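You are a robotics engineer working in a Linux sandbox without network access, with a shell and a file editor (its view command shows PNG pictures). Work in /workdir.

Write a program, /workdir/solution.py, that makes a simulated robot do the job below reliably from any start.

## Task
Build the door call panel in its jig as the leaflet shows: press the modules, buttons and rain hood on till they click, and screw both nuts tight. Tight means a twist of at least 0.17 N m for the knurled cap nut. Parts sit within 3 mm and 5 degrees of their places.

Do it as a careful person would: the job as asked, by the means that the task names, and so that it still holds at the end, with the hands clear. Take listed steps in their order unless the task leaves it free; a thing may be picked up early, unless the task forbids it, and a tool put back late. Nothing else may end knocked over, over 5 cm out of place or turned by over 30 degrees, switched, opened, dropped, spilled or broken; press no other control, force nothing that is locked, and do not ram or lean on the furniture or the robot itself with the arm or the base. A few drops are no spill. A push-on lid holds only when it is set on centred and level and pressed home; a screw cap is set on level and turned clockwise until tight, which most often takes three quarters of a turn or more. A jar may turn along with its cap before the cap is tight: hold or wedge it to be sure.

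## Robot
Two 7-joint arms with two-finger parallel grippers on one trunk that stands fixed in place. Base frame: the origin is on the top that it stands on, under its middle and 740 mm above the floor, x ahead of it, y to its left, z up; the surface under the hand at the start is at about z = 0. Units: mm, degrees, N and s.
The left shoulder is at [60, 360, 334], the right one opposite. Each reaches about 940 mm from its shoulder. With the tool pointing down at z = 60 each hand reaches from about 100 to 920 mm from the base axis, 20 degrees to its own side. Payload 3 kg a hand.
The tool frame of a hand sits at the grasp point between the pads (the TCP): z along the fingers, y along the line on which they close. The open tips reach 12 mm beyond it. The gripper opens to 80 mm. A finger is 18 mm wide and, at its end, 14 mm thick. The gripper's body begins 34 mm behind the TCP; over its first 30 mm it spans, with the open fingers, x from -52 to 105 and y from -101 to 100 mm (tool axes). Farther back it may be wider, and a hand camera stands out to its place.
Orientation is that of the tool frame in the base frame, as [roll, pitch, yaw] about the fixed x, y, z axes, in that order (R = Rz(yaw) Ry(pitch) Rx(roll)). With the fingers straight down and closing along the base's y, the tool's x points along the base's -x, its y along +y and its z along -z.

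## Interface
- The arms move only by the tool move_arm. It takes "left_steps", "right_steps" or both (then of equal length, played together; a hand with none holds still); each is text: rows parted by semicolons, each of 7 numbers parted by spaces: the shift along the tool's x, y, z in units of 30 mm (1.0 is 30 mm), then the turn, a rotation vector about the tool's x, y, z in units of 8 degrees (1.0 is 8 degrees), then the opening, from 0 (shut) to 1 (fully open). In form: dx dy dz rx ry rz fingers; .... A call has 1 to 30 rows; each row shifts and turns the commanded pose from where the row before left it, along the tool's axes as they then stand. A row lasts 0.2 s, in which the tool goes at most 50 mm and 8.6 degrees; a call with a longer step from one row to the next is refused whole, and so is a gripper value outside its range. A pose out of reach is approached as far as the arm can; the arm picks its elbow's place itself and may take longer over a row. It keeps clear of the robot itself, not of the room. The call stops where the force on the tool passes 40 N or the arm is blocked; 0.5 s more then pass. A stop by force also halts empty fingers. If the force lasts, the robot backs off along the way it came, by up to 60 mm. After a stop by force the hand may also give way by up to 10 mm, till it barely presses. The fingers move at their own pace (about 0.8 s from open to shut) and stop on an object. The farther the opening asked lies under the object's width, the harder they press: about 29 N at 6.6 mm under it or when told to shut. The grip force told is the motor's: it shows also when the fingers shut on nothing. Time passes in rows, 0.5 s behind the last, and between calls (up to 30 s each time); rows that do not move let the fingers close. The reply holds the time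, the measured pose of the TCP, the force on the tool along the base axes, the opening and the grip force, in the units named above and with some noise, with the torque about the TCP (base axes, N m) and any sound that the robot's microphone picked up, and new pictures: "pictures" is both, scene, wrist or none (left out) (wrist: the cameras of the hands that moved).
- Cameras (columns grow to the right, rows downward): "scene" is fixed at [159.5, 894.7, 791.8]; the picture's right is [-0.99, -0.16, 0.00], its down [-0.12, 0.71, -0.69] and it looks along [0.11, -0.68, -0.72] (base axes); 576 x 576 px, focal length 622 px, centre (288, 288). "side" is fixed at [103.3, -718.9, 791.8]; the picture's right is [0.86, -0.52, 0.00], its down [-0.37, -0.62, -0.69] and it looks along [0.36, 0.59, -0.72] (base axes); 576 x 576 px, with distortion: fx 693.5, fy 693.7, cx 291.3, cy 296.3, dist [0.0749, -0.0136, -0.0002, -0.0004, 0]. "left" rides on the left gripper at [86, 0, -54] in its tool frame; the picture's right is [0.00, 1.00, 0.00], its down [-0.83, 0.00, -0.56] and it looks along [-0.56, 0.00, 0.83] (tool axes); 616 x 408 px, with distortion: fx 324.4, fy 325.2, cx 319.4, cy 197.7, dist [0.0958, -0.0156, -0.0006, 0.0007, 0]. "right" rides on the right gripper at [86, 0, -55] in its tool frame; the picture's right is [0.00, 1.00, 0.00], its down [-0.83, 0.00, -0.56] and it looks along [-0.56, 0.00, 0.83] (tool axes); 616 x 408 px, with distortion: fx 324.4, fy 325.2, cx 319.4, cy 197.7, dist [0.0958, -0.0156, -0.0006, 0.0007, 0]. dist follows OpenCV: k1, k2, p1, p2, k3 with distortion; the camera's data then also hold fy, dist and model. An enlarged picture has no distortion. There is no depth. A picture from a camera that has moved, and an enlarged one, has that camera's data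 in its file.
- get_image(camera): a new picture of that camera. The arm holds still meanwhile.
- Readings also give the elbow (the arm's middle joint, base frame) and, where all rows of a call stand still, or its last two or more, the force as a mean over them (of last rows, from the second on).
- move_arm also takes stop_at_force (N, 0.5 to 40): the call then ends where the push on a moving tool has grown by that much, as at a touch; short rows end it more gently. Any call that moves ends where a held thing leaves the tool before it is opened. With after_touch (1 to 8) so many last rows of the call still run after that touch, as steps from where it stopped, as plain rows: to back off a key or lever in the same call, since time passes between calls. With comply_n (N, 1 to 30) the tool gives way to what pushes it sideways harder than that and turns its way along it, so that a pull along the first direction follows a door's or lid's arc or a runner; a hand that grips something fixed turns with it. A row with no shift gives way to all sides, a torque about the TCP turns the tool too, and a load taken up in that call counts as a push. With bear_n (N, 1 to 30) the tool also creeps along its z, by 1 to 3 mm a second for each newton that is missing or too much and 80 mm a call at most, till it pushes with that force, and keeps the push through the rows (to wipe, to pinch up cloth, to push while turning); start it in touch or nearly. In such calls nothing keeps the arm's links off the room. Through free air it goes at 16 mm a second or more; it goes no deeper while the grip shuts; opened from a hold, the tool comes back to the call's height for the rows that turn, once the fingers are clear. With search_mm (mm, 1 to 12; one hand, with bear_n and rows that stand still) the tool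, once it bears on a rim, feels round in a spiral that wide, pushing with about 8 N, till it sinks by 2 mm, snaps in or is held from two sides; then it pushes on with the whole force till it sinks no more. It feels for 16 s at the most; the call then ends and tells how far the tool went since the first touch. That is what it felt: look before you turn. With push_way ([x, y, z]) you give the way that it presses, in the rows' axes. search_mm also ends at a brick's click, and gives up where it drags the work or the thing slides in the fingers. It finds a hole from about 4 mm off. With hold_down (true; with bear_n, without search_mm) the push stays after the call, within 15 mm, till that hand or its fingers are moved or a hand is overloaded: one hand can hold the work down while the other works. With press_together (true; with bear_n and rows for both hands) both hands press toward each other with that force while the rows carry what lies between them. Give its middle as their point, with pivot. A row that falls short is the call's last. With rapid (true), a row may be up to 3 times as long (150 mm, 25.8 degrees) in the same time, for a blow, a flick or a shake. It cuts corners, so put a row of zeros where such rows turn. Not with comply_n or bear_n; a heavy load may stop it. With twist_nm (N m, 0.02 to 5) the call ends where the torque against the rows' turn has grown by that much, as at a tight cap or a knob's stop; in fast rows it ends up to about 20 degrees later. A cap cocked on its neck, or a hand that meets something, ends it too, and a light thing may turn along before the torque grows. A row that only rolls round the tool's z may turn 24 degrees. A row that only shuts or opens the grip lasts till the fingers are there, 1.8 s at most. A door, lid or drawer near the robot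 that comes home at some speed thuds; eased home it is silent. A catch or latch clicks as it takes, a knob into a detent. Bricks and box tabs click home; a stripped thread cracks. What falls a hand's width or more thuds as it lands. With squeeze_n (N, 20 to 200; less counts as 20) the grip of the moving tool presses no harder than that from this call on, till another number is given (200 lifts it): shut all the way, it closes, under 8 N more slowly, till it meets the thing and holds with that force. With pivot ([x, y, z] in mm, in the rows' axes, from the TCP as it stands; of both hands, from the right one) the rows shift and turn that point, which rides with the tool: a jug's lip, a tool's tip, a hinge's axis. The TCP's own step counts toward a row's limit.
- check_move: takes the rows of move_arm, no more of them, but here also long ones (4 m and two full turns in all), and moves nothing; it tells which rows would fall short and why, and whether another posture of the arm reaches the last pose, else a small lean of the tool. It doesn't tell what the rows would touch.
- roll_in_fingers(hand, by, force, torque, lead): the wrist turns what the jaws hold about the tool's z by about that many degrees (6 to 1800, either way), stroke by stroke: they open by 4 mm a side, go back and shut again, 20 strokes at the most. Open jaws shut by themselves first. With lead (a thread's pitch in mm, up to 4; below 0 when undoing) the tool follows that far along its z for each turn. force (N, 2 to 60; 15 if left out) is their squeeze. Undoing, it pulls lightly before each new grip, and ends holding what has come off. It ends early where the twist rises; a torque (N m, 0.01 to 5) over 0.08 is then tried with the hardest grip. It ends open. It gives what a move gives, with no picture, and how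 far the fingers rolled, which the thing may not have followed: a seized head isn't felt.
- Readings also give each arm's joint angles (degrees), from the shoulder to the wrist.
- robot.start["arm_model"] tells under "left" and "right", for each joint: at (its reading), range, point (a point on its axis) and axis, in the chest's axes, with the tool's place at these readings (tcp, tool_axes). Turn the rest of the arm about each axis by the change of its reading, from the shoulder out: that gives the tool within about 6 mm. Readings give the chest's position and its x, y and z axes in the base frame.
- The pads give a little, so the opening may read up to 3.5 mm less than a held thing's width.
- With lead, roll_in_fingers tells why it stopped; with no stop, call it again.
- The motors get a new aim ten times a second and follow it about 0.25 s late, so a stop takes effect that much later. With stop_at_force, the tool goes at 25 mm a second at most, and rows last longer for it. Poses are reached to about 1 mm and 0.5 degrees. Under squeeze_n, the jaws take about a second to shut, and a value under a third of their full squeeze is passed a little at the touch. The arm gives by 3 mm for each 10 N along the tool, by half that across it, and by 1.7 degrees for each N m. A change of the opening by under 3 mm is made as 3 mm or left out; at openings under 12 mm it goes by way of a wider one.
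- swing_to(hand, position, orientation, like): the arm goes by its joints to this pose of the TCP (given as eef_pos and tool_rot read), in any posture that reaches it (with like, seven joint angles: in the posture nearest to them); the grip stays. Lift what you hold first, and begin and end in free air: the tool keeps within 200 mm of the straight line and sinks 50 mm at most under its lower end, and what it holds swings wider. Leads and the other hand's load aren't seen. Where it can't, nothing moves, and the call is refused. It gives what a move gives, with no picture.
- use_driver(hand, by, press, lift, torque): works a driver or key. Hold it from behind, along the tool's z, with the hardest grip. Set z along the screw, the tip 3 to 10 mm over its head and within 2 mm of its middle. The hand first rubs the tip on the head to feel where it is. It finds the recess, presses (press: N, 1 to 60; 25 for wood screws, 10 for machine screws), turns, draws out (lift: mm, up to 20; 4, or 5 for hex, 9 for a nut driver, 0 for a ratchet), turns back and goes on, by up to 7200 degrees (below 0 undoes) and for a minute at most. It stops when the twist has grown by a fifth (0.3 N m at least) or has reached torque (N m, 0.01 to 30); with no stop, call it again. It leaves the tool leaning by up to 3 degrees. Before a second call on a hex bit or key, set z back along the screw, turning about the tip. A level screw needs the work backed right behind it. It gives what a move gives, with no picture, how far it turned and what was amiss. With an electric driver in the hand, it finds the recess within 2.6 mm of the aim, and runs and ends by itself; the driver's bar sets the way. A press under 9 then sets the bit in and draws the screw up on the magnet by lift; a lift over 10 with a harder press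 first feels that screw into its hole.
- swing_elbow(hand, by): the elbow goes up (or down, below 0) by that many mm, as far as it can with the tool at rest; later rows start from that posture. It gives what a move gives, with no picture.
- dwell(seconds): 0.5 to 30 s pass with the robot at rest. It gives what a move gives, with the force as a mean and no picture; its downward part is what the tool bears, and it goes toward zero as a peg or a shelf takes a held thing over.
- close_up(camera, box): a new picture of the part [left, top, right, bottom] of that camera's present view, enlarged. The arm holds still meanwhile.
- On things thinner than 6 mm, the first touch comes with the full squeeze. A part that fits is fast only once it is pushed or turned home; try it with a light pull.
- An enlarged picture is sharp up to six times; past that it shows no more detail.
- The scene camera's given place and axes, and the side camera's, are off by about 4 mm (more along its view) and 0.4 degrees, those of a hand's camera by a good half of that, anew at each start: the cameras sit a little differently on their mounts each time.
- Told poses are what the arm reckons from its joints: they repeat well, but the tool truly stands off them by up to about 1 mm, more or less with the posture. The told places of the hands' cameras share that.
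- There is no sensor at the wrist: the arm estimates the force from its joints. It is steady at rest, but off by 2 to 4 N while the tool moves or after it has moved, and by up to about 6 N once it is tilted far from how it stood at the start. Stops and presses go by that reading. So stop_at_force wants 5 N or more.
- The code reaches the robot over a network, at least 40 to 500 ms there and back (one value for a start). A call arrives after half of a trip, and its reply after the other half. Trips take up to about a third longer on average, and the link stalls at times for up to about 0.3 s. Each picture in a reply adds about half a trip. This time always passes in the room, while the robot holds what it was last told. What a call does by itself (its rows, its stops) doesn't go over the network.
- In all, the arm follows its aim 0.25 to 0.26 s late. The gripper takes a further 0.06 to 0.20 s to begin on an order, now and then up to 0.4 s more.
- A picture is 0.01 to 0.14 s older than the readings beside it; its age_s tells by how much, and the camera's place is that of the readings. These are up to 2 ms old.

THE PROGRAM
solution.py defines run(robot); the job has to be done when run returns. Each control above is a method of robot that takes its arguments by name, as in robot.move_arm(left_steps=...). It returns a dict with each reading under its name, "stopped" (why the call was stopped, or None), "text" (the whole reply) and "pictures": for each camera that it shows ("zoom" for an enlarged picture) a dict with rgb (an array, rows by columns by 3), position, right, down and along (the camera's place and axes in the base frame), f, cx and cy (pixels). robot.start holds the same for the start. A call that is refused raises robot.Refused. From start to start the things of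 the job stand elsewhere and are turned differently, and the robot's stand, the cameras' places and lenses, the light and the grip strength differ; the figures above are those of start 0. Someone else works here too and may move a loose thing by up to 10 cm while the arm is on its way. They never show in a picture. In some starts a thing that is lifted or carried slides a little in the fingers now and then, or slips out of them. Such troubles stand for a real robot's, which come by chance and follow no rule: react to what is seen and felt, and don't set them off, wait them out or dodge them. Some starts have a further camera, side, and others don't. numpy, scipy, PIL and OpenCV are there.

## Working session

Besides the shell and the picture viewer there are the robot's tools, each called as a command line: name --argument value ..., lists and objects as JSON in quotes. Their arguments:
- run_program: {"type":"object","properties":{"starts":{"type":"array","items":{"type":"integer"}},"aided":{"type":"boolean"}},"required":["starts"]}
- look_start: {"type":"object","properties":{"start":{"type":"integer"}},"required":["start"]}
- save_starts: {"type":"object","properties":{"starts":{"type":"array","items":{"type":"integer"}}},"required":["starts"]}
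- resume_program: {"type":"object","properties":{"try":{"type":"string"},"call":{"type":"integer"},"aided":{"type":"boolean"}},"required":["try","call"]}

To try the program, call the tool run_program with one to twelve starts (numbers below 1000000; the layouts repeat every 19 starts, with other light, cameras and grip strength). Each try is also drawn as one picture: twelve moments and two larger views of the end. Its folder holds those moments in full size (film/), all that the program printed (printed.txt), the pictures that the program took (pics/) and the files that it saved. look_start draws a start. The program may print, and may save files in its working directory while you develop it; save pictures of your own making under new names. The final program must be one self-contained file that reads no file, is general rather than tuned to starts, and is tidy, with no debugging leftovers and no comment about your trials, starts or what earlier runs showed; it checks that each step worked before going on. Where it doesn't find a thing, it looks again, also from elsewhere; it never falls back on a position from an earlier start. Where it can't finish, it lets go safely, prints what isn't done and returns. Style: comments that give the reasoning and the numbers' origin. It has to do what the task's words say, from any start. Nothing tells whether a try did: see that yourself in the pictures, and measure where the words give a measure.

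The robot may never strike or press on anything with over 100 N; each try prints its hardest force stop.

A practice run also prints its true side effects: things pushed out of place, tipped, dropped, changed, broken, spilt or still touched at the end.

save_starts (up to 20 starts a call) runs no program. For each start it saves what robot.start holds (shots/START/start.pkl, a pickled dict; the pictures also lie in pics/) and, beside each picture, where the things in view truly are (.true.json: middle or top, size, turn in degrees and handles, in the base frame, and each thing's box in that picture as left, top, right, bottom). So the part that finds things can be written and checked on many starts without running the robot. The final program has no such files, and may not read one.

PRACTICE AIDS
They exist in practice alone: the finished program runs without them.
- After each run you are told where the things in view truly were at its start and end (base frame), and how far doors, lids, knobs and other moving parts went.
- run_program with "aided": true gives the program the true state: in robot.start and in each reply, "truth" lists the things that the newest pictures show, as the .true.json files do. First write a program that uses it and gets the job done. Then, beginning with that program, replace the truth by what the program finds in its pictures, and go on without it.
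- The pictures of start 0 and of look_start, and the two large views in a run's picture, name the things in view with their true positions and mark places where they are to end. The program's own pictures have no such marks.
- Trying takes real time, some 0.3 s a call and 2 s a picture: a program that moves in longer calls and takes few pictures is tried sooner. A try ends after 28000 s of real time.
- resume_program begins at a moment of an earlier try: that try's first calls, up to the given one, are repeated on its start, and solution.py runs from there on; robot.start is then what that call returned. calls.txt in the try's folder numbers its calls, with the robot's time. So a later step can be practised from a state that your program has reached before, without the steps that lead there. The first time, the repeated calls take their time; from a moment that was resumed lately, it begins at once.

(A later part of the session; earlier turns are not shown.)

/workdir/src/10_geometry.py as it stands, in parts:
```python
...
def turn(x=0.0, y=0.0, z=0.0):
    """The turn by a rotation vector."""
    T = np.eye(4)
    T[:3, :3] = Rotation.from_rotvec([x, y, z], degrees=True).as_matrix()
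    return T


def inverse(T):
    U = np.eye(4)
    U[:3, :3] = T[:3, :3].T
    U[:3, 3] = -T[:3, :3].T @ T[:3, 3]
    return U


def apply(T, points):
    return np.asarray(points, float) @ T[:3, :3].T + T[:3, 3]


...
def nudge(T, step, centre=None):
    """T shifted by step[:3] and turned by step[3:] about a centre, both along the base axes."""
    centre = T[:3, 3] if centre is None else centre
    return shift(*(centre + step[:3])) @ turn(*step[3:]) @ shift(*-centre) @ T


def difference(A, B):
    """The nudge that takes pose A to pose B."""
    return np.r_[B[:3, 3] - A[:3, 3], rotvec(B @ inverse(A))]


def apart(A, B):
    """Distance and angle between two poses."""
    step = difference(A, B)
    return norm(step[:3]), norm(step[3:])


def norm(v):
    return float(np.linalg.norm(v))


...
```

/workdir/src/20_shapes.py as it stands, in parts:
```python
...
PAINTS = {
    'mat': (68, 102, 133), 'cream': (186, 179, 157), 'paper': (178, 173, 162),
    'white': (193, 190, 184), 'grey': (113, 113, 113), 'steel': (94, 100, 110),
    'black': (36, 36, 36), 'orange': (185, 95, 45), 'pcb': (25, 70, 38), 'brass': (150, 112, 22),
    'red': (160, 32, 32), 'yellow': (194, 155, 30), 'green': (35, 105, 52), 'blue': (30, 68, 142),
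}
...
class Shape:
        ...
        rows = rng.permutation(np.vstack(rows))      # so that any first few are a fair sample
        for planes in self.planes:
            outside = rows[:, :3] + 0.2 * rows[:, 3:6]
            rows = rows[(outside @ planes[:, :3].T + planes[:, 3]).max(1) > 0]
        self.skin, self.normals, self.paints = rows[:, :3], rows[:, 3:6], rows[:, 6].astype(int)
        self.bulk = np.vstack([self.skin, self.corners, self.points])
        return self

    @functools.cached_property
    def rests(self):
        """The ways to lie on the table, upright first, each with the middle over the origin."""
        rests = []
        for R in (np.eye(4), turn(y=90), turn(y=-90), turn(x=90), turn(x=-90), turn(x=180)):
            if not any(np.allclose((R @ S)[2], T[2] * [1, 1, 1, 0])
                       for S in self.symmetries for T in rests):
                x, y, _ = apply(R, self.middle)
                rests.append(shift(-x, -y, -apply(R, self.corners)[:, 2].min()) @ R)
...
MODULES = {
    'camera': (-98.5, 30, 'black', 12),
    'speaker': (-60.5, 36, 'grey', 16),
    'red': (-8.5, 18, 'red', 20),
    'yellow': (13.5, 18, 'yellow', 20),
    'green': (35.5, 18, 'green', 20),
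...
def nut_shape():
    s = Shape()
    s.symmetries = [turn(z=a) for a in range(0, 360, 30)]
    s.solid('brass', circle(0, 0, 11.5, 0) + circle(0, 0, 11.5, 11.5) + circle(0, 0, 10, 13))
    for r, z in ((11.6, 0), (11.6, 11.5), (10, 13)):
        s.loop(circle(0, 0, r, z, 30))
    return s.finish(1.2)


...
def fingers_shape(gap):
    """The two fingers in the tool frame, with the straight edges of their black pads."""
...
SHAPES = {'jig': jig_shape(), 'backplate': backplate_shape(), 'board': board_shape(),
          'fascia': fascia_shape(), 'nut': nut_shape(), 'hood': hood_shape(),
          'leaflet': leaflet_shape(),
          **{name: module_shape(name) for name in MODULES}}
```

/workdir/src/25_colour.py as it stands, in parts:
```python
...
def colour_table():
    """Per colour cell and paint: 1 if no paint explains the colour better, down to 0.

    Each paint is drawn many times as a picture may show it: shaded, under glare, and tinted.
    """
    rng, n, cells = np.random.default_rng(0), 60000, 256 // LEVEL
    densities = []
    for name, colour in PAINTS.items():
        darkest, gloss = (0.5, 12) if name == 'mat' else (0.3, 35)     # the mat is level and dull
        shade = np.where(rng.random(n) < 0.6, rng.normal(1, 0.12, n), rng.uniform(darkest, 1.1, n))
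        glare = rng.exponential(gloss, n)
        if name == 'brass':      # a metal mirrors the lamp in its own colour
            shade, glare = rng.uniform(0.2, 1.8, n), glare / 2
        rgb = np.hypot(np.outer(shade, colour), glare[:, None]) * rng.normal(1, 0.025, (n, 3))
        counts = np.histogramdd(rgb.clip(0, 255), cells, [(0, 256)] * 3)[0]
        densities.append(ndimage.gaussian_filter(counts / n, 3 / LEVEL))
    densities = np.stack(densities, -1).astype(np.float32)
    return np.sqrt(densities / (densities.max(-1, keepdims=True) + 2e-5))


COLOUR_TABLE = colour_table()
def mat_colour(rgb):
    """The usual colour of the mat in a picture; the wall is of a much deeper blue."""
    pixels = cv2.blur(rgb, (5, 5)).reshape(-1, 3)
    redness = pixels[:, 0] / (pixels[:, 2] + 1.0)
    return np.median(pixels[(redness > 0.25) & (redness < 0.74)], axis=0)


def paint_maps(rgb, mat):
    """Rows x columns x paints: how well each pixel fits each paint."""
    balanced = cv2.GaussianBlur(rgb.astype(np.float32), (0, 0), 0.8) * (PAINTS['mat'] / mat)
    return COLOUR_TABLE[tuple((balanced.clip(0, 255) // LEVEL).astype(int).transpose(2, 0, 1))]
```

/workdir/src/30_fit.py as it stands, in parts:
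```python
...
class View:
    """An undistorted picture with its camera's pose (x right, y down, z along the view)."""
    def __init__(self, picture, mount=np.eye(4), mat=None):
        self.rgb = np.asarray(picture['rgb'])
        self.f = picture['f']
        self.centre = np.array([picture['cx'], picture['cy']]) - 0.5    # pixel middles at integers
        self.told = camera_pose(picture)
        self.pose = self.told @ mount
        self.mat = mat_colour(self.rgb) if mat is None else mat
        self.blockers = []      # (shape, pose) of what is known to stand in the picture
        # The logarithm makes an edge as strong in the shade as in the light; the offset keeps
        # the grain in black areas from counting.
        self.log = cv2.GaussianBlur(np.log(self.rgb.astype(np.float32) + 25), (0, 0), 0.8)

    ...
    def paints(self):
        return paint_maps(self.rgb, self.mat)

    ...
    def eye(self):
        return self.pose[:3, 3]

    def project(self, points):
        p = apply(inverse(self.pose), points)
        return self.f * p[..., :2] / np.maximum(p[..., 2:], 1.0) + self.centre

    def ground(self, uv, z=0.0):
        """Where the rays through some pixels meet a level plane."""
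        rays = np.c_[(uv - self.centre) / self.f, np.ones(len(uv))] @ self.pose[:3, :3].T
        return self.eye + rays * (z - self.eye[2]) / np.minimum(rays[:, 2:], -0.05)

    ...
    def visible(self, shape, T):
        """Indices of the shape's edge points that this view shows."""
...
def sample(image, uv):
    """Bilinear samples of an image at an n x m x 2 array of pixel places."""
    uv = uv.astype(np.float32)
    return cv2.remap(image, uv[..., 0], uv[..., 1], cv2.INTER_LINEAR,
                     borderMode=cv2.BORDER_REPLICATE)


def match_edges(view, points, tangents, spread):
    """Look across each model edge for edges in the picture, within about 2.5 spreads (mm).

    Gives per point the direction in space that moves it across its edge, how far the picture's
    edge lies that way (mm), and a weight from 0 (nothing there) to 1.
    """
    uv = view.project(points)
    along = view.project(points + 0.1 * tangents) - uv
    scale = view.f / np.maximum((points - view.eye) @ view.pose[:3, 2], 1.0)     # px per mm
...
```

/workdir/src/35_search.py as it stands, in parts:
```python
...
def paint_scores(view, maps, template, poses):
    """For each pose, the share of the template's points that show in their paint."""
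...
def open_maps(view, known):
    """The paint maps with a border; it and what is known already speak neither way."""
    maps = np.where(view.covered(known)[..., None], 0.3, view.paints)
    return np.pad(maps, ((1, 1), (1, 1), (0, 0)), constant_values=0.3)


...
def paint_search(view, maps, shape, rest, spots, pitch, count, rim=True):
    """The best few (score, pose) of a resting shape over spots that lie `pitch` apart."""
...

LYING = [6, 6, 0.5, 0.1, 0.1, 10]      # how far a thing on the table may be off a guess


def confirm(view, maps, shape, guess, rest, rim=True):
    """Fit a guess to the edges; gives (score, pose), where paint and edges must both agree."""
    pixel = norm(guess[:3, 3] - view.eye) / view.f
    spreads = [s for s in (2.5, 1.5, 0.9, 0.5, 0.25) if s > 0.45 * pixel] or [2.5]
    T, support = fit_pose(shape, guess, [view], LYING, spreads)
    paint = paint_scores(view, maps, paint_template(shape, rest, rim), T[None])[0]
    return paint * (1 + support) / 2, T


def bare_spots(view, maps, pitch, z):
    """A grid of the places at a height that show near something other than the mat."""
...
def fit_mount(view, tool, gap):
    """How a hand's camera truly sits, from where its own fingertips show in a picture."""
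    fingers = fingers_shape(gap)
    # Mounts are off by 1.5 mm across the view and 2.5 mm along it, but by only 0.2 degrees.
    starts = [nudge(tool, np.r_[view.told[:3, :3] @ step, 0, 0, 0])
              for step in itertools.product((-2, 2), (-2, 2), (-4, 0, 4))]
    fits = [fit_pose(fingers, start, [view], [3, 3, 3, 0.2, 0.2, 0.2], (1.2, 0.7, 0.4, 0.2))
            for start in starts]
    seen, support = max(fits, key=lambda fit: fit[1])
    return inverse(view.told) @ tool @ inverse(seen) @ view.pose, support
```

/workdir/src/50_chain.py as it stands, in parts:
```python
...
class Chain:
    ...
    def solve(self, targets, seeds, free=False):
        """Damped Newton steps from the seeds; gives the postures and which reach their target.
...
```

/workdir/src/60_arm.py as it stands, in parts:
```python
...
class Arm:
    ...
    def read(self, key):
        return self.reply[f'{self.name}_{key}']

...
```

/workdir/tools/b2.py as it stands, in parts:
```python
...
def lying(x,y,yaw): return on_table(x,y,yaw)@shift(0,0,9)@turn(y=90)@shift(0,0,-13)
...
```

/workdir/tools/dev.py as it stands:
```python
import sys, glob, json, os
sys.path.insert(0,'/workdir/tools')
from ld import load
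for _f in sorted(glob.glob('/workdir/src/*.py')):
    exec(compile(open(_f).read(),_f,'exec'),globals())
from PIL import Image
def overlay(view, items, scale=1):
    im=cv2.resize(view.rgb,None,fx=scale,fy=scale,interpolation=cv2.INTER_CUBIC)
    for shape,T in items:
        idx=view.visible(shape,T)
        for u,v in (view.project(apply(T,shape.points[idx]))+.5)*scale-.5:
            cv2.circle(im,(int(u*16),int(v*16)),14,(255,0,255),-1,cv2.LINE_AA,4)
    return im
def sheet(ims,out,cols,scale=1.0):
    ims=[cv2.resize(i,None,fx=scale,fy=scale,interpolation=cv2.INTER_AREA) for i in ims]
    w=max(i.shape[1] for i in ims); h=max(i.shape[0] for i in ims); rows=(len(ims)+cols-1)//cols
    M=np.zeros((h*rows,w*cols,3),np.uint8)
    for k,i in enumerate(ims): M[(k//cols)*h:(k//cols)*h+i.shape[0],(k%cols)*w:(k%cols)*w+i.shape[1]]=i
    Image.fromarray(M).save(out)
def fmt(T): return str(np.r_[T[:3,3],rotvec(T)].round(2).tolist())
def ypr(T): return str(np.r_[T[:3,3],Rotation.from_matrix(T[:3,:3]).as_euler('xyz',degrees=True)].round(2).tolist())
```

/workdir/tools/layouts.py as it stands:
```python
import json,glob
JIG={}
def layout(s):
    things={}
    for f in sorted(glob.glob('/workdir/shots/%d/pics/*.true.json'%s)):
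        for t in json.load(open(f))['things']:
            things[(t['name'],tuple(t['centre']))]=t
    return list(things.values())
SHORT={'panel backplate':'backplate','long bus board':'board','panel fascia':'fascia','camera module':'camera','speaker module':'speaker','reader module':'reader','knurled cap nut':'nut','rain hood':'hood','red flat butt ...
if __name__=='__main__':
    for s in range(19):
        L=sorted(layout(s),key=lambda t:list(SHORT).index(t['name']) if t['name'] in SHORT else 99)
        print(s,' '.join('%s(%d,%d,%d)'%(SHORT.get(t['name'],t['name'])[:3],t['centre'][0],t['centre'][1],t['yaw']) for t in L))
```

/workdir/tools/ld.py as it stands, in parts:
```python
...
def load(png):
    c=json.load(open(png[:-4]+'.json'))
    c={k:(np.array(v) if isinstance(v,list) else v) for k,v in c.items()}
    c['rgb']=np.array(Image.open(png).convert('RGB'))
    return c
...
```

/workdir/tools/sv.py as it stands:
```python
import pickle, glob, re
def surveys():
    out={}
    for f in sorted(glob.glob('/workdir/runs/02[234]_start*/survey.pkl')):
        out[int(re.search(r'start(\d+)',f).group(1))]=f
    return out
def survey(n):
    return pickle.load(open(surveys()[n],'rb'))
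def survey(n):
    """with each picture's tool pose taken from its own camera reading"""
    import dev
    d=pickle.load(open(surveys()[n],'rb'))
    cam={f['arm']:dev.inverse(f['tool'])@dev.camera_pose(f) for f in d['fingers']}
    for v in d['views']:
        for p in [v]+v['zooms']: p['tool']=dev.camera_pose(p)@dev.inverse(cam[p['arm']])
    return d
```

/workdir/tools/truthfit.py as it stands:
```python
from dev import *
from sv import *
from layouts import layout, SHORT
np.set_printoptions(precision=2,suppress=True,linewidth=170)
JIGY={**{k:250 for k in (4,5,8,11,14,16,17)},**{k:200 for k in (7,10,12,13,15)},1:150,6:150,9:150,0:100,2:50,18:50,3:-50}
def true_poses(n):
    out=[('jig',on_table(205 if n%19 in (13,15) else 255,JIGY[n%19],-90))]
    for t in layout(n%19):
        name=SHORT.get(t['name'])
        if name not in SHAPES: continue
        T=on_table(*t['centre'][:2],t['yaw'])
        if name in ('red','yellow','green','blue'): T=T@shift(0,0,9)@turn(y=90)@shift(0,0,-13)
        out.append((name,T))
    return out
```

```bash
cd /workdir && cat > /tmp/a.py <<'EOF'
import sys,time; sys.path.insert(0,'/workdir/tools')
from truthfit import *
import pickle
M=pickle.load(open('/tmp/mounts.pkl','rb'))
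F=fingers_shape(80)
SMALL=[*MODULES,'nut','hood']
for n in list(surveys())[int(sys.argv[1])::2]:
    d=survey(n); TP=true_poses(n); tp=dict(TP); t0=time.time(); res=[]; L=[]
    for i,p in enumerate(d['views']):
        v=View(p,M[n,i]); v.blockers=[(F,p['tool'])]
        maps=open_maps(v,v.blockers); s=SHAPES['leaflet']; spots=bare_spots(v,maps,20,0)
        c=paint_search(v,maps,s,s.rests[0],spots,20,3)
        L+=[(*confirm(v,maps,s,T,s.rests[0]),sc,i) for sc,T in c]
        maps=open_maps(v,v.blockers+[(SHAPES[k],tp[k]) for k in ('jig','backplate','board','fascia','leaflet')]); spots=bare_spots(v,maps,7,12)
        for k in SMALL:
            s=SHAPES[k]; r=s.rests[1 if k in ('red','yellow','green','blue') else 0]
            res+=[(sc,apply(T,s.middle),k,i) for sc,T in paint_search(v,maps,s,r,spots,7,3)]
    res.sort(key=lambda e:-e[0]); L.sort(key=lambda e:-e[0])
    tr=[(k,apply(T,SHAPES[k].middle)) for k,T in TP if k in SMALL]
    line='%d %.1fs '%(n,time.time()-t0)
    for k,c in tr:
        g=[e for e in res if norm((e[1]-c)[:2])<14]
        line+=' %s %s'%(k[:3],'%.2f%s'%(g[0][0],'' if g[0][2]==k else '('+g[0][2][:3]+')') if g else 'NONE')
    bad=[e for e in res if min(norm((e[1]-c)[:2]) for k,c in tr)>30]
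    print(line,'| false',[('%.2f'%e[0],e[2][:3],e[1][:2].round().tolist()) for e in bad[:2]],sum(e[0]>.5 for e in bad))
    print('     leaflet',[('%.2f %.2f v%d %d/%d'%(e[0],e[2],e[3],*apart(e[1],tp['leaflet']))) for e in L[:4]])
EOF
(python3 /tmp/a.py 0 > /tmp/o0 & OMP_NUM_THREADS=1 python3 /tmp/a.py 1 > /tmp/o1; wait); cat /tmp/o0 /tmp/o1
```

```text
1007 5.0s  cam 0.76(blu) spe 0.86 red 0.74 yel 0.78 gre 0.85 blu 0.72 rea 0.83 nut 0.93 nut 0.92 hoo 0.83 | false [('0.84', 'spe', [666.0, 652.0]), ('0.84', 'spe', [667.0, 553.0])] 46
     leaflet ['0.47 0.68 v3 172/89', '0.45 0.68 v3 140/0', '0.40 0.71 v0 32/5', '0.39 0.68 v0 177/86']
1009 4.7s  cam 0.77 spe 0.82 red 0.78 yel 0.78 gre 0.88 blu 0.79 rea 0.81 nut 0.94 nut 0.77 hoo 0.83 | false [('0.82', 'spe', [668.0, 600.0]), ('0.81', 'rea', [50.0, -285.0])] 41
     leaflet ['0.46 0.71 v3 42/0', '0.45 0.76 v0 23/1', '0.41 0.61 v2 427/146', '0.39 0.75 v3 44/132']
1011 6.1s  cam 0.81 spe 0.84 red 0.72 yel 0.79 gre 0.80 blu 0.77 rea 0.86 nut 0.77 nut 0.94 hoo 0.84 | false [('0.84', 'spe', [665.0, 709.0]), ('0.83', 'cam', [660.0, 695.0])] 49
     leaflet ['0.55 0.74 v0 168/86', '0.40 0.75 v1 22/3', '0.38 0.64 v3 776/32', '0.37 0.75 v1 49/175']
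1013 4.5s  cam 0.81 spe 0.92 red 0.77 yel 0.77 gre 0.89 blu 0.80 rea 0.81 nut 0.96 nut 0.94 hoo 0.91 | false [('0.84', 'spe', [665.0, 604.0]), ('0.82', 'spe', [663.0, 637.0])] 34
     leaflet ['0.46 0.69 v3 124/91', '0.41 0.82 v0 47/179', '0.38 0.79 v3 37/173', '0.38 0.72 v0 25/6']
1015 5.9s  cam 0.83 spe 0.81 red 0.74 yel 0.75(nut) gre 0.83 blu 0.73 rea 0.93 nut 0.75 nut 0.79 hoo 0.84 | false [('0.82', 'rea', [52.0, 438.0]), ('0.82', 'rea', [50.0, -280.0])] 44
     leaflet ['0.46 0.80 v1 15/6', '0.42 0.73 v1 162/92', '0.40 0.68 v0 164/71', '0.39 0.76 v1 62/178']
1017 5.0s  cam 0.77 spe 0.85 red 0.77 yel 0.78 gre 0.76 blu NONE rea 0.81 nut 0.83 nut 0.92 hoo 0.83 | false [('0.84', 'spe', [667.0, 654.0]), ('0.82', 'rea', [53.0, -281.0])] 44
     leaflet ['0.48 0.63 v1 8/179', '0.45 0.69 v3 120/93', '0.42 0.84 v0 33/176', '0.41 0.73 v0 26/9']
1019 2.3s  cam 0.80 spe 0.86 red 0.77 yel 0.78 gre 0.81 blu 0.78 rea 0.93 nut 0.83 nut 0.92 hoo 0.88 | false [('0.86', 'spe', [663.0, 653.0]), ('0.83', 'hoo', [659.0, 666.0])] 55
     leaflet ['0.47 0.63 v2 866/88', '0.39 0.77 v0 27/178', '0.38 0.74 v3 59/178', '0.38 0.69 v2 858/93']
1021 2.3s  cam 0.84 spe 0.81 red 0.75 yel 0.78 gre 0.87 blu 0.77 rea 0.81 nut 0.88 nut 0.89 hoo 0.77 | false [('0.81', 'spe', [661.0, 709.0]), ('0.81', 'rea', [51.0, 437.0])] 38
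     leaflet ['0.48 0.84 v3 19/178', '0.43 0.64 v1 188/89', '0.41 0.70 v3 97/2', '0.41 0.82 v0 52/179']
1023 2.4s  cam 0.78 spe NONE red 0.77 yel 0.80 gre 0.81 blu 0.78 rea 0.75 nut 0.91 nut 0.94 hoo 0.81 | false [('0.81', 'spe', [666.0, 708.0]), ('0.81', 'rea', [52.0, -281.0])] 58
     leaflet ['0.37 0.68 v0 88/12', '0.37 0.69 v1 155/89', '0.37 0.72 v1 82/176', '0.36 0.73 v0 22/178']
1025 2.2s  cam 0.73 spe 0.85 red 0.77 yel 0.80 gre 0.78 blu 0.73 rea 0.88 nut 0.72 nut 0.90 hoo 0.75 | false [('0.84', 'spe', [669.0, 602.0]), ('0.82', 'rea', [52.0, -281.0])] 55
     leaflet ['0.53 0.71 v3 33/0', '0.50 0.73 v3 174/83', '0.46 0.74 v0 17/4', '0.39 0.72 v0 164/95']
1008 3.1s  cam 0.71 spe 0.92 red 0.74 yel 0.69 gre 0.81 blu 0.75 rea 0.79 nut 0.74 nut 0.86 hoo 0.84 | false [('0.88', 'spe', [663.0, 604.0]), ('0.86', 'spe', [660.0, 609.0])] 49
     leaflet ['0.51 0.69 v3 16/0', '0.41 0.70 v3 82/112', '0.40 0.71 v0 164/120', '0.39 0.77 v0 36/179']
1010 3.5s  cam 0.86 spe 0.79 red 0.77 yel 0.80 gre 0.79 blu 0.80 rea 0.87 nut 0.89 nut 0.93 hoo 0.79 | false [('0.85', 'spe', [668.0, 492.0]), ('0.84', 'spe', [668.0, 494.0])] 63
     leaflet ['0.53 0.78 v0 4/2', '0.48 0.73 v3 179/82', '0.41 0.73 v3 56/6', '0.40 0.71 v0 142/98']
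1012 3.6s  cam 0.74 spe 0.92 red 0.72 yel 0.73 gre 0.81 blu 0.71 rea 0.81 nut 0.95 nut 0.82 hoo 0.81 | false [('0.84', 'spe', [662.0, 709.0]), ('0.80', 'rea', [48.0, -280.0])] 40
     leaflet ['0.52 0.71 v0 51/0', '0.47 0.71 v0 171/72', '0.40 0.67 v3 83/121', '0.37 0.74 v0 43/173']
1014 3.2s  cam 0.80 spe 0.89 red 0.75 yel 0.79 gre 0.83 blu 0.76 rea 0.86 nut 0.92 nut 0.94 hoo 0.83 | false [('0.85', 'spe', [662.0, 660.0]), ('0.84', 'spe', [669.0, 658.0])] 41
     leaflet ['0.46 0.68 v1 102/0', '0.38 0.69 v0 49/6', '0.38 0.66 v0 51/127', '0.36 0.69 v1 168/91']
1016 3.0s  cam 0.74 spe 0.90 red 0.72 yel 0.73 gre 0.77 blu 0.72 rea 0.91 nut 0.92 nut 0.73 hoo 0.86 | false [('0.87', 'spe', [663.0, 609.0]), ('0.87', 'spe', [666.0, 603.0])] 50
     leaflet ['0.43 0.72 v3 123/105', '0.41 0.78 v3 23/177', '0.39 0.71 v0 15/2', '0.38 0.76 v0 35/176']
1018 3.7s  cam 0.76 spe 0.83 red 0.78 yel 0.76 gre 0.83 blu 0.71 rea 0.86 nut 0.83 nut 0.92 hoo 0.85 | false [('0.82', 'spe', [664.0, 707.0]), ('0.80', 'rea', [54.0, -279.0])] 48
     leaflet ['0.47 0.72 v0 172/70', '0.43 0.64 v3 137/0', '0.39 0.67 v3 83/121', '0.39 0.70 v0 60/4']
1020 3.6s  cam 0.77 spe 0.89 red 0.76 yel 0.83 gre 0.84 blu 0.75 rea 0.76 nut 0.83 nut 0.91 hoo 0.87 | false [('0.82', 'spe', [616.0, 656.0]), ('0.82', 'hoo', [608.0, 670.0])] 37
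     leaflet ['0.43 0.64 v1 175/89', '0.41 0.72 v3 92/118', '0.38 0.68 v3 85/5', '0.37 0.68 v0 171/69']
1022 3.5s  cam 0.75 spe 0.84 red 0.75 yel 0.71 gre 0.82 blu 0.76 rea 0.84 nut 0.93 nut 0.91 hoo 0.82 | false [('0.81', 'rea', [52.0, -282.0]), ('0.79', 'spe', [712.0, 587.0])] 32
     leaflet ['0.46 0.68 v3 16/178', '0.44 0.71 v0 195/72', '0.44 0.63 v3 6/1', '0.39 0.73 v0 54/4']
1024 3.7s  cam 0.75 spe 0.85 red 0.76 yel 0.76 gre 0.85 blu 0.78 rea 0.89 nut 0.86 nut 0.81 hoo 0.84 | false [('0.86', 'spe', [663.0, 712.0]), ('0.81', 'spe', [658.0, 711.0])] 46
     leaflet ['0.65 0.83 v3 4/179', '0.58 0.74 v0 23/0', '0.47 0.71 v3 111/92', '0.40 0.81 v0 66/179']
```

```bash
cd /workdir && cat > /tmp/a.py <<'EOF'
import sys,time; sys.path.insert(0,'/workdir/tools')
from truthfit import *
import pickle
M=pickle.load(open('/tmp/mounts.pkl','rb'))
F=fingers_shape(80)
SMALL=[*MODULES,'nut','hood']
out=[]
for n in list(surveys())[int(sys.argv[1])::2]:
    d=survey(n); TP=true_poses(n); tp=dict(TP)
    for i,p in enumerate(d['views']):
        mat=mat_colour(p['rgb'])
        for j,z in enumerate(p['zooms']):
            t0=time.time()
            v=View(z,M[n,i],mat); v.blockers=[(F,z['tool'])]
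            c=v.ground(np.array([[308.,205]]),12)[0]
            k0,T0=min([e for e in TP if e[0] in SMALL],key=lambda e:norm(apply(e[1],SHAPES[e[0]].middle)-c))
            c=apply(T0,SHAPES[k0].middle)+[3,-2,0]
            maps=open_maps(v,v.blockers); spots=c+np.mgrid[-15:16:5,-15:16:5,0:1].reshape(3,-1).T
            res=[(sc,k,ri,T) for k in SMALL for ri,r in enumerate(SHAPES[k].rests) for sc,T in paint_search(v,maps,SHAPES[k],r,spots,5,2)]
            res.sort(key=lambda e:-e[0])
            fin=[(*confirm(v,maps,SHAPES[k],T,SHAPES[k].rests[ri]),k,ri,sc,rank) for rank,(sc,k,ri,T) in enumerate(res[:14])]
            fin.sort(key=lambda e:-e[0])
            def ok(e): return e[2]==k0 and any(apart(e[1]@S,T0)[0]<8 and apart(e[1]@S,T0)[1]<(20 if k0=='nut' else 6) for S in SHAPES[k0].symmetries+([turn(z=90),turn(z=-90)] if k0=='camera' else []))
            good=[e for e in fin if ok(e)]; bad=[e for e in fin if not ok(e)]
            out.append((n,i,j,k0,good[0] if good else None,bad[0],T0,time.time()-t0))
pickle.dump(out,open('/tmp/cls%s.pkl'%sys.argv[1],'wb'))
EOF
cat > /tmp/b.py <<'EOF'
import sys,time; sys.path.insert(0,'/workdir/tools')
from truthfit import *
import pickle
out=pickle.load(open('/tmp/cls0.pkl','rb'))+pickle.load(open('/tmp/cls1.pkl','rb'))
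print(len(out),np.mean([o[-1] for o in out]))
for k in [*MODULES,'nut','hood']:
    o=[e for e in out if e[3]==k]; g=[e for e in o if e[4]]
    err=np.array([apply(e[4][1],SHAPES[k].middle)-apply(e[6],SHAPES[k].middle) for e in g])
    print(k,len(o),len(g),'score',np.percentile([e[4][0] for e in g],[0,10,50]),'margin',np.percentile([e[4][0]-e[5][0] for e in g],[0,10,50]),'rank',max(e[4][5] for e in g),'err',err.mean(0),err.std(0))
    for e in o:
        if not e[4] or e[4][0]-e[5][0]<.03: print('    ',e[:3],'%.2f(%.2f)'%(e[4][0],e[4][4]) if e[4] else None,'vs %.2f(%.2f)'%(e[5][0],e[5][4]),e[5][2:4],np.round(apart(e[5][1],e[6])))
EOF
export OMP_NUM_THREADS=1 OPENBLAS_NUM_THREADS=1; (python3 /tmp/a.py 0 & python3 /tmp/a.py 1; wait); python3 /tmp/b.py
```

```text
190 0.45672126192795603
camera 19 18 score [0.52 0.55 0.62] margin [-0.07 -0.04  0.02] rank 10 err [ 0.02 -0.62  0.11] [1.06 1.08 0.09]
     (1007, 3, 0) 0.70(0.87) vs 0.73(0.90) ('camera', 3) [ 25. 180.]
     (1009, 2, 0) 0.65(0.82) vs 0.73(0.85) ('camera', 3) [ 25. 180.]
     (1011, 3, 0) 0.61(0.82) vs 0.62(0.83) ('camera', 3) [ 25. 180.]
     (1013, 3, 0) 0.65(0.84) vs 0.66(0.86) ('camera', 3) [ 25. 180.]
     (1015, 3, 0) 0.64(0.90) vs 0.62(0.91) ('camera', 3) [ 25. 180.]
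     (1019, 0, 0) None vs 0.61(0.79) ('camera', 3) [ 25. 180.]
     (1021, 0, 0) 0.60(0.85) vs 0.62(0.78) ('camera', 3) [ 25. 180.]
     (1025, 2, 0) 0.52(0.76) vs 0.56(0.74) ('camera', 3) [ 25. 180.]
     (1008, 3, 0) 0.57(0.76) vs 0.54(0.74) ('camera', 3) [ 25. 180.]
     (1010, 3, 0) 0.69(0.90) vs 0.70(0.86) ('camera', 3) [ 25. 180.]
     (1012, 3, 0) 0.56(0.81) vs 0.62(0.79) ('camera', 3) [ 25. 180.]
     (1014, 3, 0) 0.60(0.86) vs 0.59(0.85) ('camera', 3) [ 25. 180.]
     (1022, 3, 0) 0.62(0.81) vs 0.60(0.84) ('camera', 3) [ 25. 180.]
speaker 19 19 score [0.46 0.65 0.74] margin [-0.01  0.16  0.27] rank 1 err [ 0.18 -0.68  0.18] [1.1  1.01 0.09]
     (1015, 0, 0) 0.46(0.81) vs 0.47(0.73) ('camera', 0) [ 4. 90.]
red 19 19 score [0.66 0.66 0.76] margin [0.03 0.1  0.16] rank 1 err [ 0.1  -0.68  0.17] [1.   0.92 0.03]
yellow 19 19 score [0.63 0.66 0.71] margin [-0.01  0.12  0.15] rank 1 err [ 0.09 -0.43  0.18] [1.52 0.94 0.05]
     (1020, 3, 3) 0.73(0.94) vs 0.74(0.95) ('yellow', 2) [ 6. 90.]
green 19 19 score [0.65 0.66 0.73] margin [0.12 0.15 0.21] rank 1 err [ 0.06 -0.85  0.17] [0.94 1.09 0.07]
blue 19 19 score [0.67 0.67 0.75] margin [0.01 0.09 0.16] rank 1 err [-0.06 -0.67  0.17] [1.1  0.98 0.04]
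     (1010, 3, 2) 0.81(0.93) vs 0.79(0.98) ('blue', 2) [ 6. 90.]
reader 19 18 score [0.51 0.58 0.62] margin [0.11 0.2  0.23] rank 1 err [ 0.28 -0.43  0.38] [1.2  0.87 0.12]
     (1008, 3, 4) None vs 0.42(0.76) ('reader', 0) [  3. 172.]
nut 38 37 score [0.27 0.46 0.72] margin [-0.08 -0.02  0.02] rank 13 err [ 0.06 -0.85 -0.02] [1.31 0.83 0.04]
     (1011, 0, 4) 0.72(0.96) vs 0.72(0.97) ('nut', 2) [ 13. 180.]
     (1013, 0, 0) 0.74(0.96) vs 0.74(0.96) ('nut', 2) [ 13. 180.]
     (1015, 0, 3) 0.27(0.49) vs 0.35(0.65) ('nut', 1) [35. 90.]
     (1017, 3, 6) 0.44(0.63) vs 0.46(0.65) ('nut', 2) [ 13. 180.]
     (1019, 3, 5) 0.46(0.66) vs 0.48(0.68) ('nut', 2) [ 13. 180.]
     (1019, 3, 6) 0.70(0.90) vs 0.69(0.97) ('nut', 2) [ 14. 180.]
     (1021, 3, 6) 0.66(0.76) vs 0.64(0.89) ('nut', 2) [ 13. 180.]
     (1021, 3, 7) 0.79(0.97) vs 0.81(0.98) ('nut', 2) [ 13. 180.]
     (1023, 3, 3) 0.66(0.85) vs 0.65(0.87) ('nut', 2) [ 13. 180.]
     (1023, 3, 4) 0.77(0.98) vs 0.75(0.99) ('nut', 2) [ 13. 180.]
     (1025, 2, 2) 0.75(0.96) vs 0.72(0.97) ('nut', 2) [ 13. 180.]
     (1008, 3, 5) None vs 0.45(0.61) ('nut', 2) [ 13. 180.]
     (1008, 3, 6) 0.46(0.65) vs 0.49(0.66) ('nut', 2) [ 13. 180.]
     (1012, 3, 2) 0.72(0.96) vs 0.72(0.98) ('nut', 2) [ 13. 180.]
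     (1014, 0, 2) 0.74(0.96) vs 0.73(0.96) ('nut', 2) [ 13. 180.]
     (1014, 3, 5) 0.69(0.87) vs 0.70(0.90) ('nut', 2) [ 13. 180.]
     (1020, 3, 5) 0.47(0.66) vs 0.46(0.67) ('nut', 2) [ 13. 180.]
     (1020, 3, 6) 0.69(0.88) vs 0.70(0.92) ('nut', 2) [ 13. 180.]
     (1022, 3, 7) 0.81(0.99) vs 0.82(0.99) ('nut', 2) [ 13. 180.]
     (1022, 3, 8) 0.72(0.95) vs 0.70(0.97) ('nut', 2) [ 13. 180.]
     (1024, 0, 3) 0.44(0.64) vs 0.42(0.67) ('nut', 2) [ 13. 180.]
hood 19 17 score [0.52 0.59 0.67] margin [-0.09  0.01  0.12] rank 3 err [ 0.56 -0.68  0.18] [1.96 0.98 0.22]
     (1011, 3, 4) 0.57(0.89) vs 0.61(0.92) ('hood', 5) [ 33. 180.]
     (1010, 2, 5) None vs 0.47(0.78) ('hood', 5) [ 33. 180.]
     (1016, 2, 2) 0.52(0.87) vs 0.60(0.86) ('hood', 5) [ 33. 180.]
     (1018, 3, 6) None vs 0.51(0.88) ('hood', 5) [ 33. 180.]
```

```bash
cd /workdir && cat > /tmp/c.py <<'EOF'
import sys,time; sys.path.insert(0,'/workdir/tools')
from truthfit import *
import pickle
M=pickle.load(open('/tmp/mounts.pkl','rb'))
out=pickle.load(open('/tmp/cls0.pkl','rb'))+pickle.load(open('/tmp/cls1.pkl','rb'))
for i in range(4):
    err=np.array([apply(e[4][1],SHAPES[e[3]].middle)-apply(e[6],SHAPES[e[3]].middle) for e in out if e[1]==i and e[4]])
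    if len(err): print(i,len(err),err.mean(0),err.std(0))
pal=np.array(list(PAINTS.values()),np.uint8); pal[0]=(0,0,0); pal[6]=(150,0,150); pal[5]=(0,200,200)
ims=[];ims2=[]
for n,i,j in [(1015,0,0),(1015,0,3),(1008,3,4),(1008,3,5),(1017,3,6),(1019,0,0),(1010,2,5),(1018,3,6),(1020,3,3),(1010,3,2)]:
    p=survey(n)['views'][i]; z=p['zooms'][j]; print(mat_colour(p['rgb']),mat_colour(z['rgb']))
    v=View(z,M[n,i],mat_colour(p['rgb'])); e=[e for e in out if e[:3]==(n,i,j)][0]
    ims.append(overlay(v,[(SHAPES[e[5][2]],e[5][1])])[55:355,158:458])
    im=pal[v.paints.argmax(-1)]; im[v.paints.max(-1)<.3]=(255,150,200); ims2.append(im[55:355,158:458])
sheet(ims[:5]+ims2[:5]+ims[5:]+ims2[5:],'view/a.png',5,.9)
EOF
python3 /tmp/c.py
```

```text
0 41 [ 0.16 -0.29  0.16] [1.16 0.83 0.11]
2 23 [ 0.32 -1.1   0.18] [0.85 1.13 0.12]
3 121 [ 0.08 -0.73  0.14] [1.39 0.93 0.15]
[ 60.  84. 108.] [50. 73. 96.]
[ 60.  84. 108.] [ 69.  93. 119.]
[ 78. 112. 142.] [ 78. 111. 139.]
[ 78. 112. 142.] [ 84. 119. 149.]
[ 72. 111. 145.] [ 81. 123. 157.]
[ 79. 116. 136.] [ 78. 111. 129.]
[ 68. 100. 128.] [ 73. 105. 132.]
[ 79. 110. 140.] [ 64.  91. 117.]
[ 59.  88. 116.] [ 47.  75. 102.]
[ 74. 109. 138.] [ 67.  99. 126.]
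```

View /workdir/view/a.png

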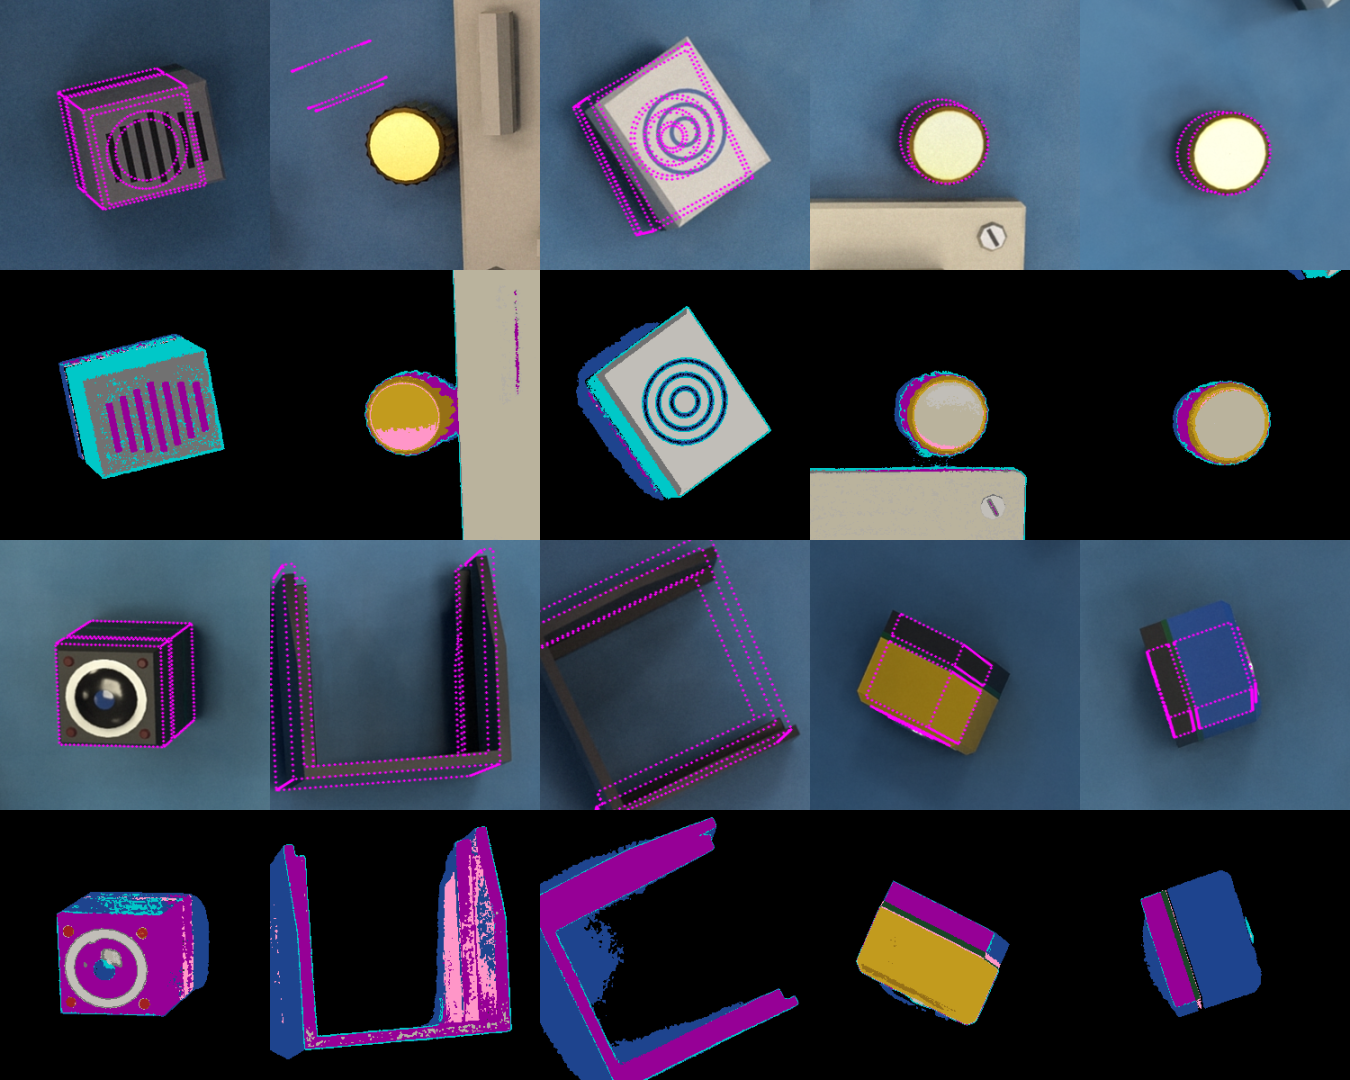

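```bash
cd /workdir && python3 - <<'EOF'
p='src/25_colour.py'; s=open(p).read()
a=s.index('        darkest, gloss'); b=s.index('        counts = ')
s=s[:a]+'''        side = rng.random(n) < 0.4
        shade = np.where(side, rng.uniform(0.3, 1.1, n), rng.normal(1, 0.12, n))
        glare, tint = rng.exponential(35, n), rng.normal(1, 0.025, (n, 3))
        if name == 'mat':       # dull and level
            glare /= 3
        else:                   # side faces catch the mat's blue
            tint += np.outer(side * rng.random(n) * (1.1 - shade), [-0.3, 0, 0.3])
        if name == 'brass':     # a metal mirrors the lamp in its own colour
            shade, glare = np.exp(rng.uniform(-1.6, 2, n)), glare / 2
        rgb = np.hypot(np.outer(shade, colour), glare[:, None]) * tint
'''+s[b:]
s=s.replace('''    return COLOUR_TABLE[tuple(''','''    balanced[rgb > 245] = 255
    return COLOUR_TABLE[tuple(''')
open(p,'w').write(s)

p='src/30_fit.py'; s=open(p).read()
a=s.index('        # The logarithm makes'); b=s.index('    @functools.cached_property')
s=s[:a]+'''        self.smooth = cv2.GaussianBlur(self.rgb.astype(np.float32), (0, 0), 0.8)

'''+s[b:]
s=s.replace('paint_maps(self.rgb, self.mat)','paint_maps(self.smooth, self.mat)')
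a=s.index('def match_edges')
s=s[:a]+'''class Profiles:
    """The picture's edges that run beside a shape's edge points, up to `reach` mm off.

    Per point: `jacobian`, how a nudge of the shape about the centre moves it across its edge;
    `places` (mm across) and `strengths` (0 to 1) of the edges found that way, pixel by pixel.
    """

    def __init__(self, view, shape, T, index, reach, centre):
        points = apply(T, shape.points[index])
        uv = view.project(points)
        along = view.project(points + 0.1 * shape.tangents[index] @ T[:3, :3].T) - uv
        self.scale = view.f / np.maximum((points - view.eye) @ view.pose[:3, 2], 1.0)   # px per mm
        length = np.linalg.norm(along, axis=1) + 1e-9
        along /= length[:, None]
        across = along[:, ::-1] * [-1, 1]
        slant = (across * (uv - view.centre)).sum(1, keepdims=True) / view.f
        direction = np.hstack([across, -slant]) @ view.pose[:3, :3].T
        self.jacobian = np.hstack([direction, np.cross(points - centre, direction) * math.pi / 180])

        n = int(np.clip(reach * self.scale.max(), 3, 120)) + 2
        steps = np.arange(-n, n + 1.0)
        grid = uv[:, None] + across[:, None] * steps[None, :, None]
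        before, here, after = (sample(view.smooth, grid + k * along[:, None]) for k in (-2, 0, 2))
        profile = (before + here + after) / 3
        slope = np.linalg.norm(profile[:, 2:] - profile[:, :-2], axis=2) / 2
        # An edge that crosses the model's at a wide angle belongs to something else.
        lengthwise = np.linalg.norm(after - before, axis=2)[:, 2:-2] / 4
        left, peak, right = slope[:, :-2], slope[:, 1:-1], slope[:, 2:]
        is_peak = (peak > left) & (peak >= right) & (lengthwise < 0.7 * peak)
        is_peak &= (length > 0.02 * self.scale)[:, None]      # not seen end on
        fraction = 0.5 * (left - right) / np.minimum(left - 2 * peak + right, -1e-9)
        self.places = (steps[2:-2] + is_peak * fraction) / self.scale[:, None]
        # Contrast makes an edge as strong in the shade as in the light; the offset keeps the
        # grain in black areas from counting. Grain gives up to 0.015, real edges 0.04 and more.
        contrast = peak / (profile[:, 2:-2].mean(2) + 25)
        self.strengths = is_peak * contrast ** 3 / (contrast ** 3 + 0.03 ** 3)

    def support(self, nudges, tolerance):
        """For each nudge, the number of points that then lie on an edge."""
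        sigma = max(tolerance * self.scale.mean(), 0.9)
        table = ndimage.gaussian_filter1d(self.strengths, sigma, mode='constant')
        table = np.pad(np.minimum(table * sigma * math.sqrt(2 * math.pi), 1), ((0, 0), (1, 1)))
        column = (nudges @ self.jacobian.T) * self.scale + table.shape[1] / 2
        return table[np.arange(len(table)), column.clip(0, table.shape[1] - 1).astype(int)].sum(1)

    def nearest(self, tolerance):
        """Per point: the offset to the edges close by, a weight for it, and its support."""
        sigma = np.maximum(tolerance, 0.9 / self.scale)[:, None]
        belief = self.strengths * np.exp(-0.5 * (self.places / sigma) ** 2)
        total = belief.sum(1)
        return (belief * self.places).sum(1) / (total + 1e-9), total / (total + 0.15), belief.max(1)


def fit_pose(shape, guess, views, freedom, axes=np.eye(4)):
    """Pull a guessed pose onto the pictures' edges.

    freedom: how far the pose is likely to be off the guess, along and about the given axes.
    Gives the pose and the share of the visible edge points that lie on a picture's edge.
    """
    basis = np.kron(np.eye(2), axes[:3, :3]) * freedom      # x is the nudge in these units
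    centre = apply(guess, shape.middle)

    def pose(x):
        return nudge(guess, basis @ x, centre)

    def profiles(x, shown, reach):
        return [Profiles(view, shape, pose(x), index, reach, centre + (basis @ x)[:3])
                for view, index in shown]

    def showing(x, most):
        shown = [(view, view.visible(shape, pose(x))) for view in views]
        return [(view, i[::len(i) // most + 1]) for view, i in shown if len(i) >= 8]

    # Edges run side by side a millimetre or two apart, so the whole range is searched first:
    # the best of many random nudges breed ever closer ones.
    rng, shown = np.random.default_rng(0), showing(np.zeros(6), 250)
    if not shown:
        return guess, 0.0
    moves = np.vstack([p.jacobian for p in profiles(np.zeros(6), shown, 0)]) @ basis
    effect = np.sqrt(np.square(moves).mean(0)) + 1e-6
    tolerance, count = norm(effect), len(moves)
    found = profiles(np.zeros(6), shown, 3 * tolerance)
    x = np.vstack([np.zeros(6), rng.normal(0, 1, (1500, 6))])
    for tolerance in tolerance / np.array([4, 7, 12, 20]):
        merit = sum(p.support(x @ basis.T, tolerance) for p in found) / count
        best = x[np.argsort(0.004 * np.square(x).sum(1) - merit)[:40]]
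        steps = rng.normal(0, 1, (20, *best.shape)) * np.minimum(tolerance / effect, 0.5)
        x = np.vstack([best, *(best + steps)])

    x = best[0]
    for tolerance in (max(2 * tolerance, 0.4), max(tolerance, 0.25), 0.2):
        shown = showing(x, 500)
        if not shown:
            return guess, 0.0
        for _ in range(3):
            A, b, support = np.eye(6), -x, []
            for p in profiles(x, shown, 2.5 * tolerance):
                offset, weight, seen = p.nearest(tolerance)
                # Neighbouring points share their errors, so each counts for less than one.
                J, weight = p.jacobian @ basis, weight / (0.3 + 2 * tolerance) ** 2
                A, b = A + J.T @ (J * weight[:, None]), b + J.T @ (weight * offset)
                support.append(seen)
            x = x + np.linalg.solve(A, b)
    return pose(x), float(np.concatenate(support).mean())
'''
open(p,'w').write(s)
p='src/25_colour.py'; s=open(p).read()
s=s.replace("balanced = cv2.GaussianBlur(rgb.astype(np.float32), (0, 0), 0.8) * (PAINTS['mat'] / mat)","balanced = rgb * (PAINTS['mat'] / mat)")
open(p,'w').write(s)
p='src/35_search.py'; s=open(p).read()
s=s.replace('''LYING = [6, 6, 0.5, 0.1, 0.1, 10]      # how far a thing on the table may be off a guess


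''','''def lying(shape, error):
    """The freedom of a thing on the table whose ends are known to so many mm."""
    return [error, error, 0.5, 0.1, 0.1, min(120 * error / np.ptp(shape.corners, axis=0).max(), 8)]


''')
a=s.index('    pixel = norm(guess'); b=s.index('    paint = paint_scores(view, maps, paint_template')
s=s[:a]+"    T, support = fit_pose(shape, guess, [view], lying(shape, 2.5))\n"+s[b:]
a=s.index('    fingers = fingers_shape(gap)')
s=s[:a]+'''    # Mounts are off by about 1.5 mm across the view, 2.5 mm along it, and 0.2 degrees.
    seen, support = fit_pose(fingers_shape(gap), tool, [view], [2, 2, 3, 0.2, 0.2, 0.2], view.pose)
    return inverse(view.told) @ tool @ inverse(seen) @ view.pose, support
'''
open(p,'w').write(s)
p='src/20_shapes.py'; s=open(p).read()
s=s.replace('''    for r, z in ((11.6, 0), (11.6, 11.5), (10, 13)):''','''    for r, z in ((3, 0), (11.6, 0), (11.6, 11.5), (10, 13)):''')
open(p,'w').write(s)
EOF
cat > /tmp/m.py <<'EOF'
import sys,time; sys.path.insert(0,'/workdir/tools')
from truthfit import *
import pickle
M0=pickle.load(open('/tmp/mounts.pkl','rb')); M={}; S=[]; t0=time.time()
for n in surveys():
    d=survey(n)
    for i,p in enumerate(d['views']):
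        m,sup=fit_mount(View(p),p['tool'],p['opening']); M[n,i]=m; S.append(sup)
D=np.array([difference(M0[k],M[k]) for k in M]); print(D.mean(0),np.abs(D-D.mean(0)).max(0),min(S),np.mean(S),time.time()-t0)
D=np.array([difference(np.eye(4),M[k]) for k in M]); print(D.mean(0),D.std(0))
pickle.dump(M,open('/tmp/mounts.pkl','wb'))
EOF
export OMP_NUM_THREADS=1 OPENBLAS_NUM_THREADS=1; python3 /tmp/m.py; sed -i 's/fin.sort(key=lambda e:-e\[0\])/fin=[(e[0]-(.12 if SHAPES[e[2]].rests[e[3]][2,2]<-.5 else 0),*e[1:]) for e in fin]; fin.sort(key=lambda e:-e[0])/; s/res.sort(key=lambda e:-e\[0\])/res.sort(key=lambda e:-e[0]+(.12 if SHAPES[e[1]].rests[e[2]][2,2]<-.5 else 0))/' /tmp/a.py; (python3 /tmp/a.py 0 & python3 /tmp/a.py 1; wait); python3 /tmp/b.py
```

```text
[0.   0.01 0.03 0.   0.   0.  ] [0.04 0.04 0.07 0.01 0.02 0.02] 0.8562344234458061 0.918783834934341 1.2985336780548096
[ 0.14 -0.17  0.39  0.01  0.    0.01] [1.38 1.63 2.63 0.01 0.05 0.12]
190 0.3879600386870535
camera 19 18 score [0.57 0.6  0.65] margin [0.05 0.06 0.13] rank 3 err [-0.08 -0.69  0.09] [1.11 1.15 0.11]
     (1008, 3, 0) None vs 0.50(0.83) ('camera', 0) [ 1. 39.]
speaker 19 19 score [0.47 0.72 0.76] margin [-0.03  0.23  0.27] rank 0 err [ 0.37 -0.92  0.09] [1.91 1.09 0.05]
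     (1014, 3, 1) 0.47(0.87) vs 0.50(0.76) ('camera', 1) [ 19. 120.]
red 19 19 score [0.64 0.66 0.73] margin [0.01 0.1  0.16] rank 1 err [ 0.07 -0.67  0.2 ] [0.99 0.95 0.04]
     (1017, 3, 2) 0.64(0.96) vs 0.62(0.93) ('red', 2) [ 8. 90.]
yellow 19 19 score [0.62 0.64 0.7 ] margin [0.02 0.09 0.14] rank 1 err [ 0.06 -0.42  0.2 ] [1.51 0.95 0.07]
     (1020, 3, 3) 0.72(0.93) vs 0.69(0.95) ('yellow', 2) [ 7. 90.]
green 19 19 score [0.67 0.67 0.72] margin [0.1  0.11 0.18] rank 1 err [ 0.06 -0.83  0.21] [0.93 1.09 0.08]
blue 19 19 score [0.66 0.66 0.74] margin [0.02 0.07 0.15] rank 2 err [-0.07 -0.66  0.2 ] [1.12 1.   0.05]
     (1010, 3, 2) 0.72(0.90) vs 0.70(0.98) ('blue', 2) [ 6. 90.]
reader 19 18 score [0.44 0.65 0.67] margin [0.06 0.18 0.22] rank 4 err [ 0.22 -0.51  0.21] [1.25 0.76 0.06]
     (1022, 3, 6) None vs 0.50(0.80) ('reader', 0) [ 2. 14.]
nut 38 37 score [0.42 0.52 0.7 ] margin [0.   0.07 0.16] rank 9 err [ 0.06 -0.84 -0.04] [1.35 0.84 0.05]
     (1007, 3, 4) 0.59(0.96) vs 0.57(0.98) ('nut', 1) [ 13. 133.]
     (1019, 3, 5) 0.42(0.64) vs 0.42(0.72) ('nut', 1) [ 16. 140.]
     (1008, 3, 5) None vs 0.37(0.70) ('nut', 1) [ 18. 106.]
hood 19 19 score [0.66 0.7  0.73] margin [0.12 0.18 0.21] rank 1 err [ 0.15 -0.66  0.19] [1.31 0.9  0.26]
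```

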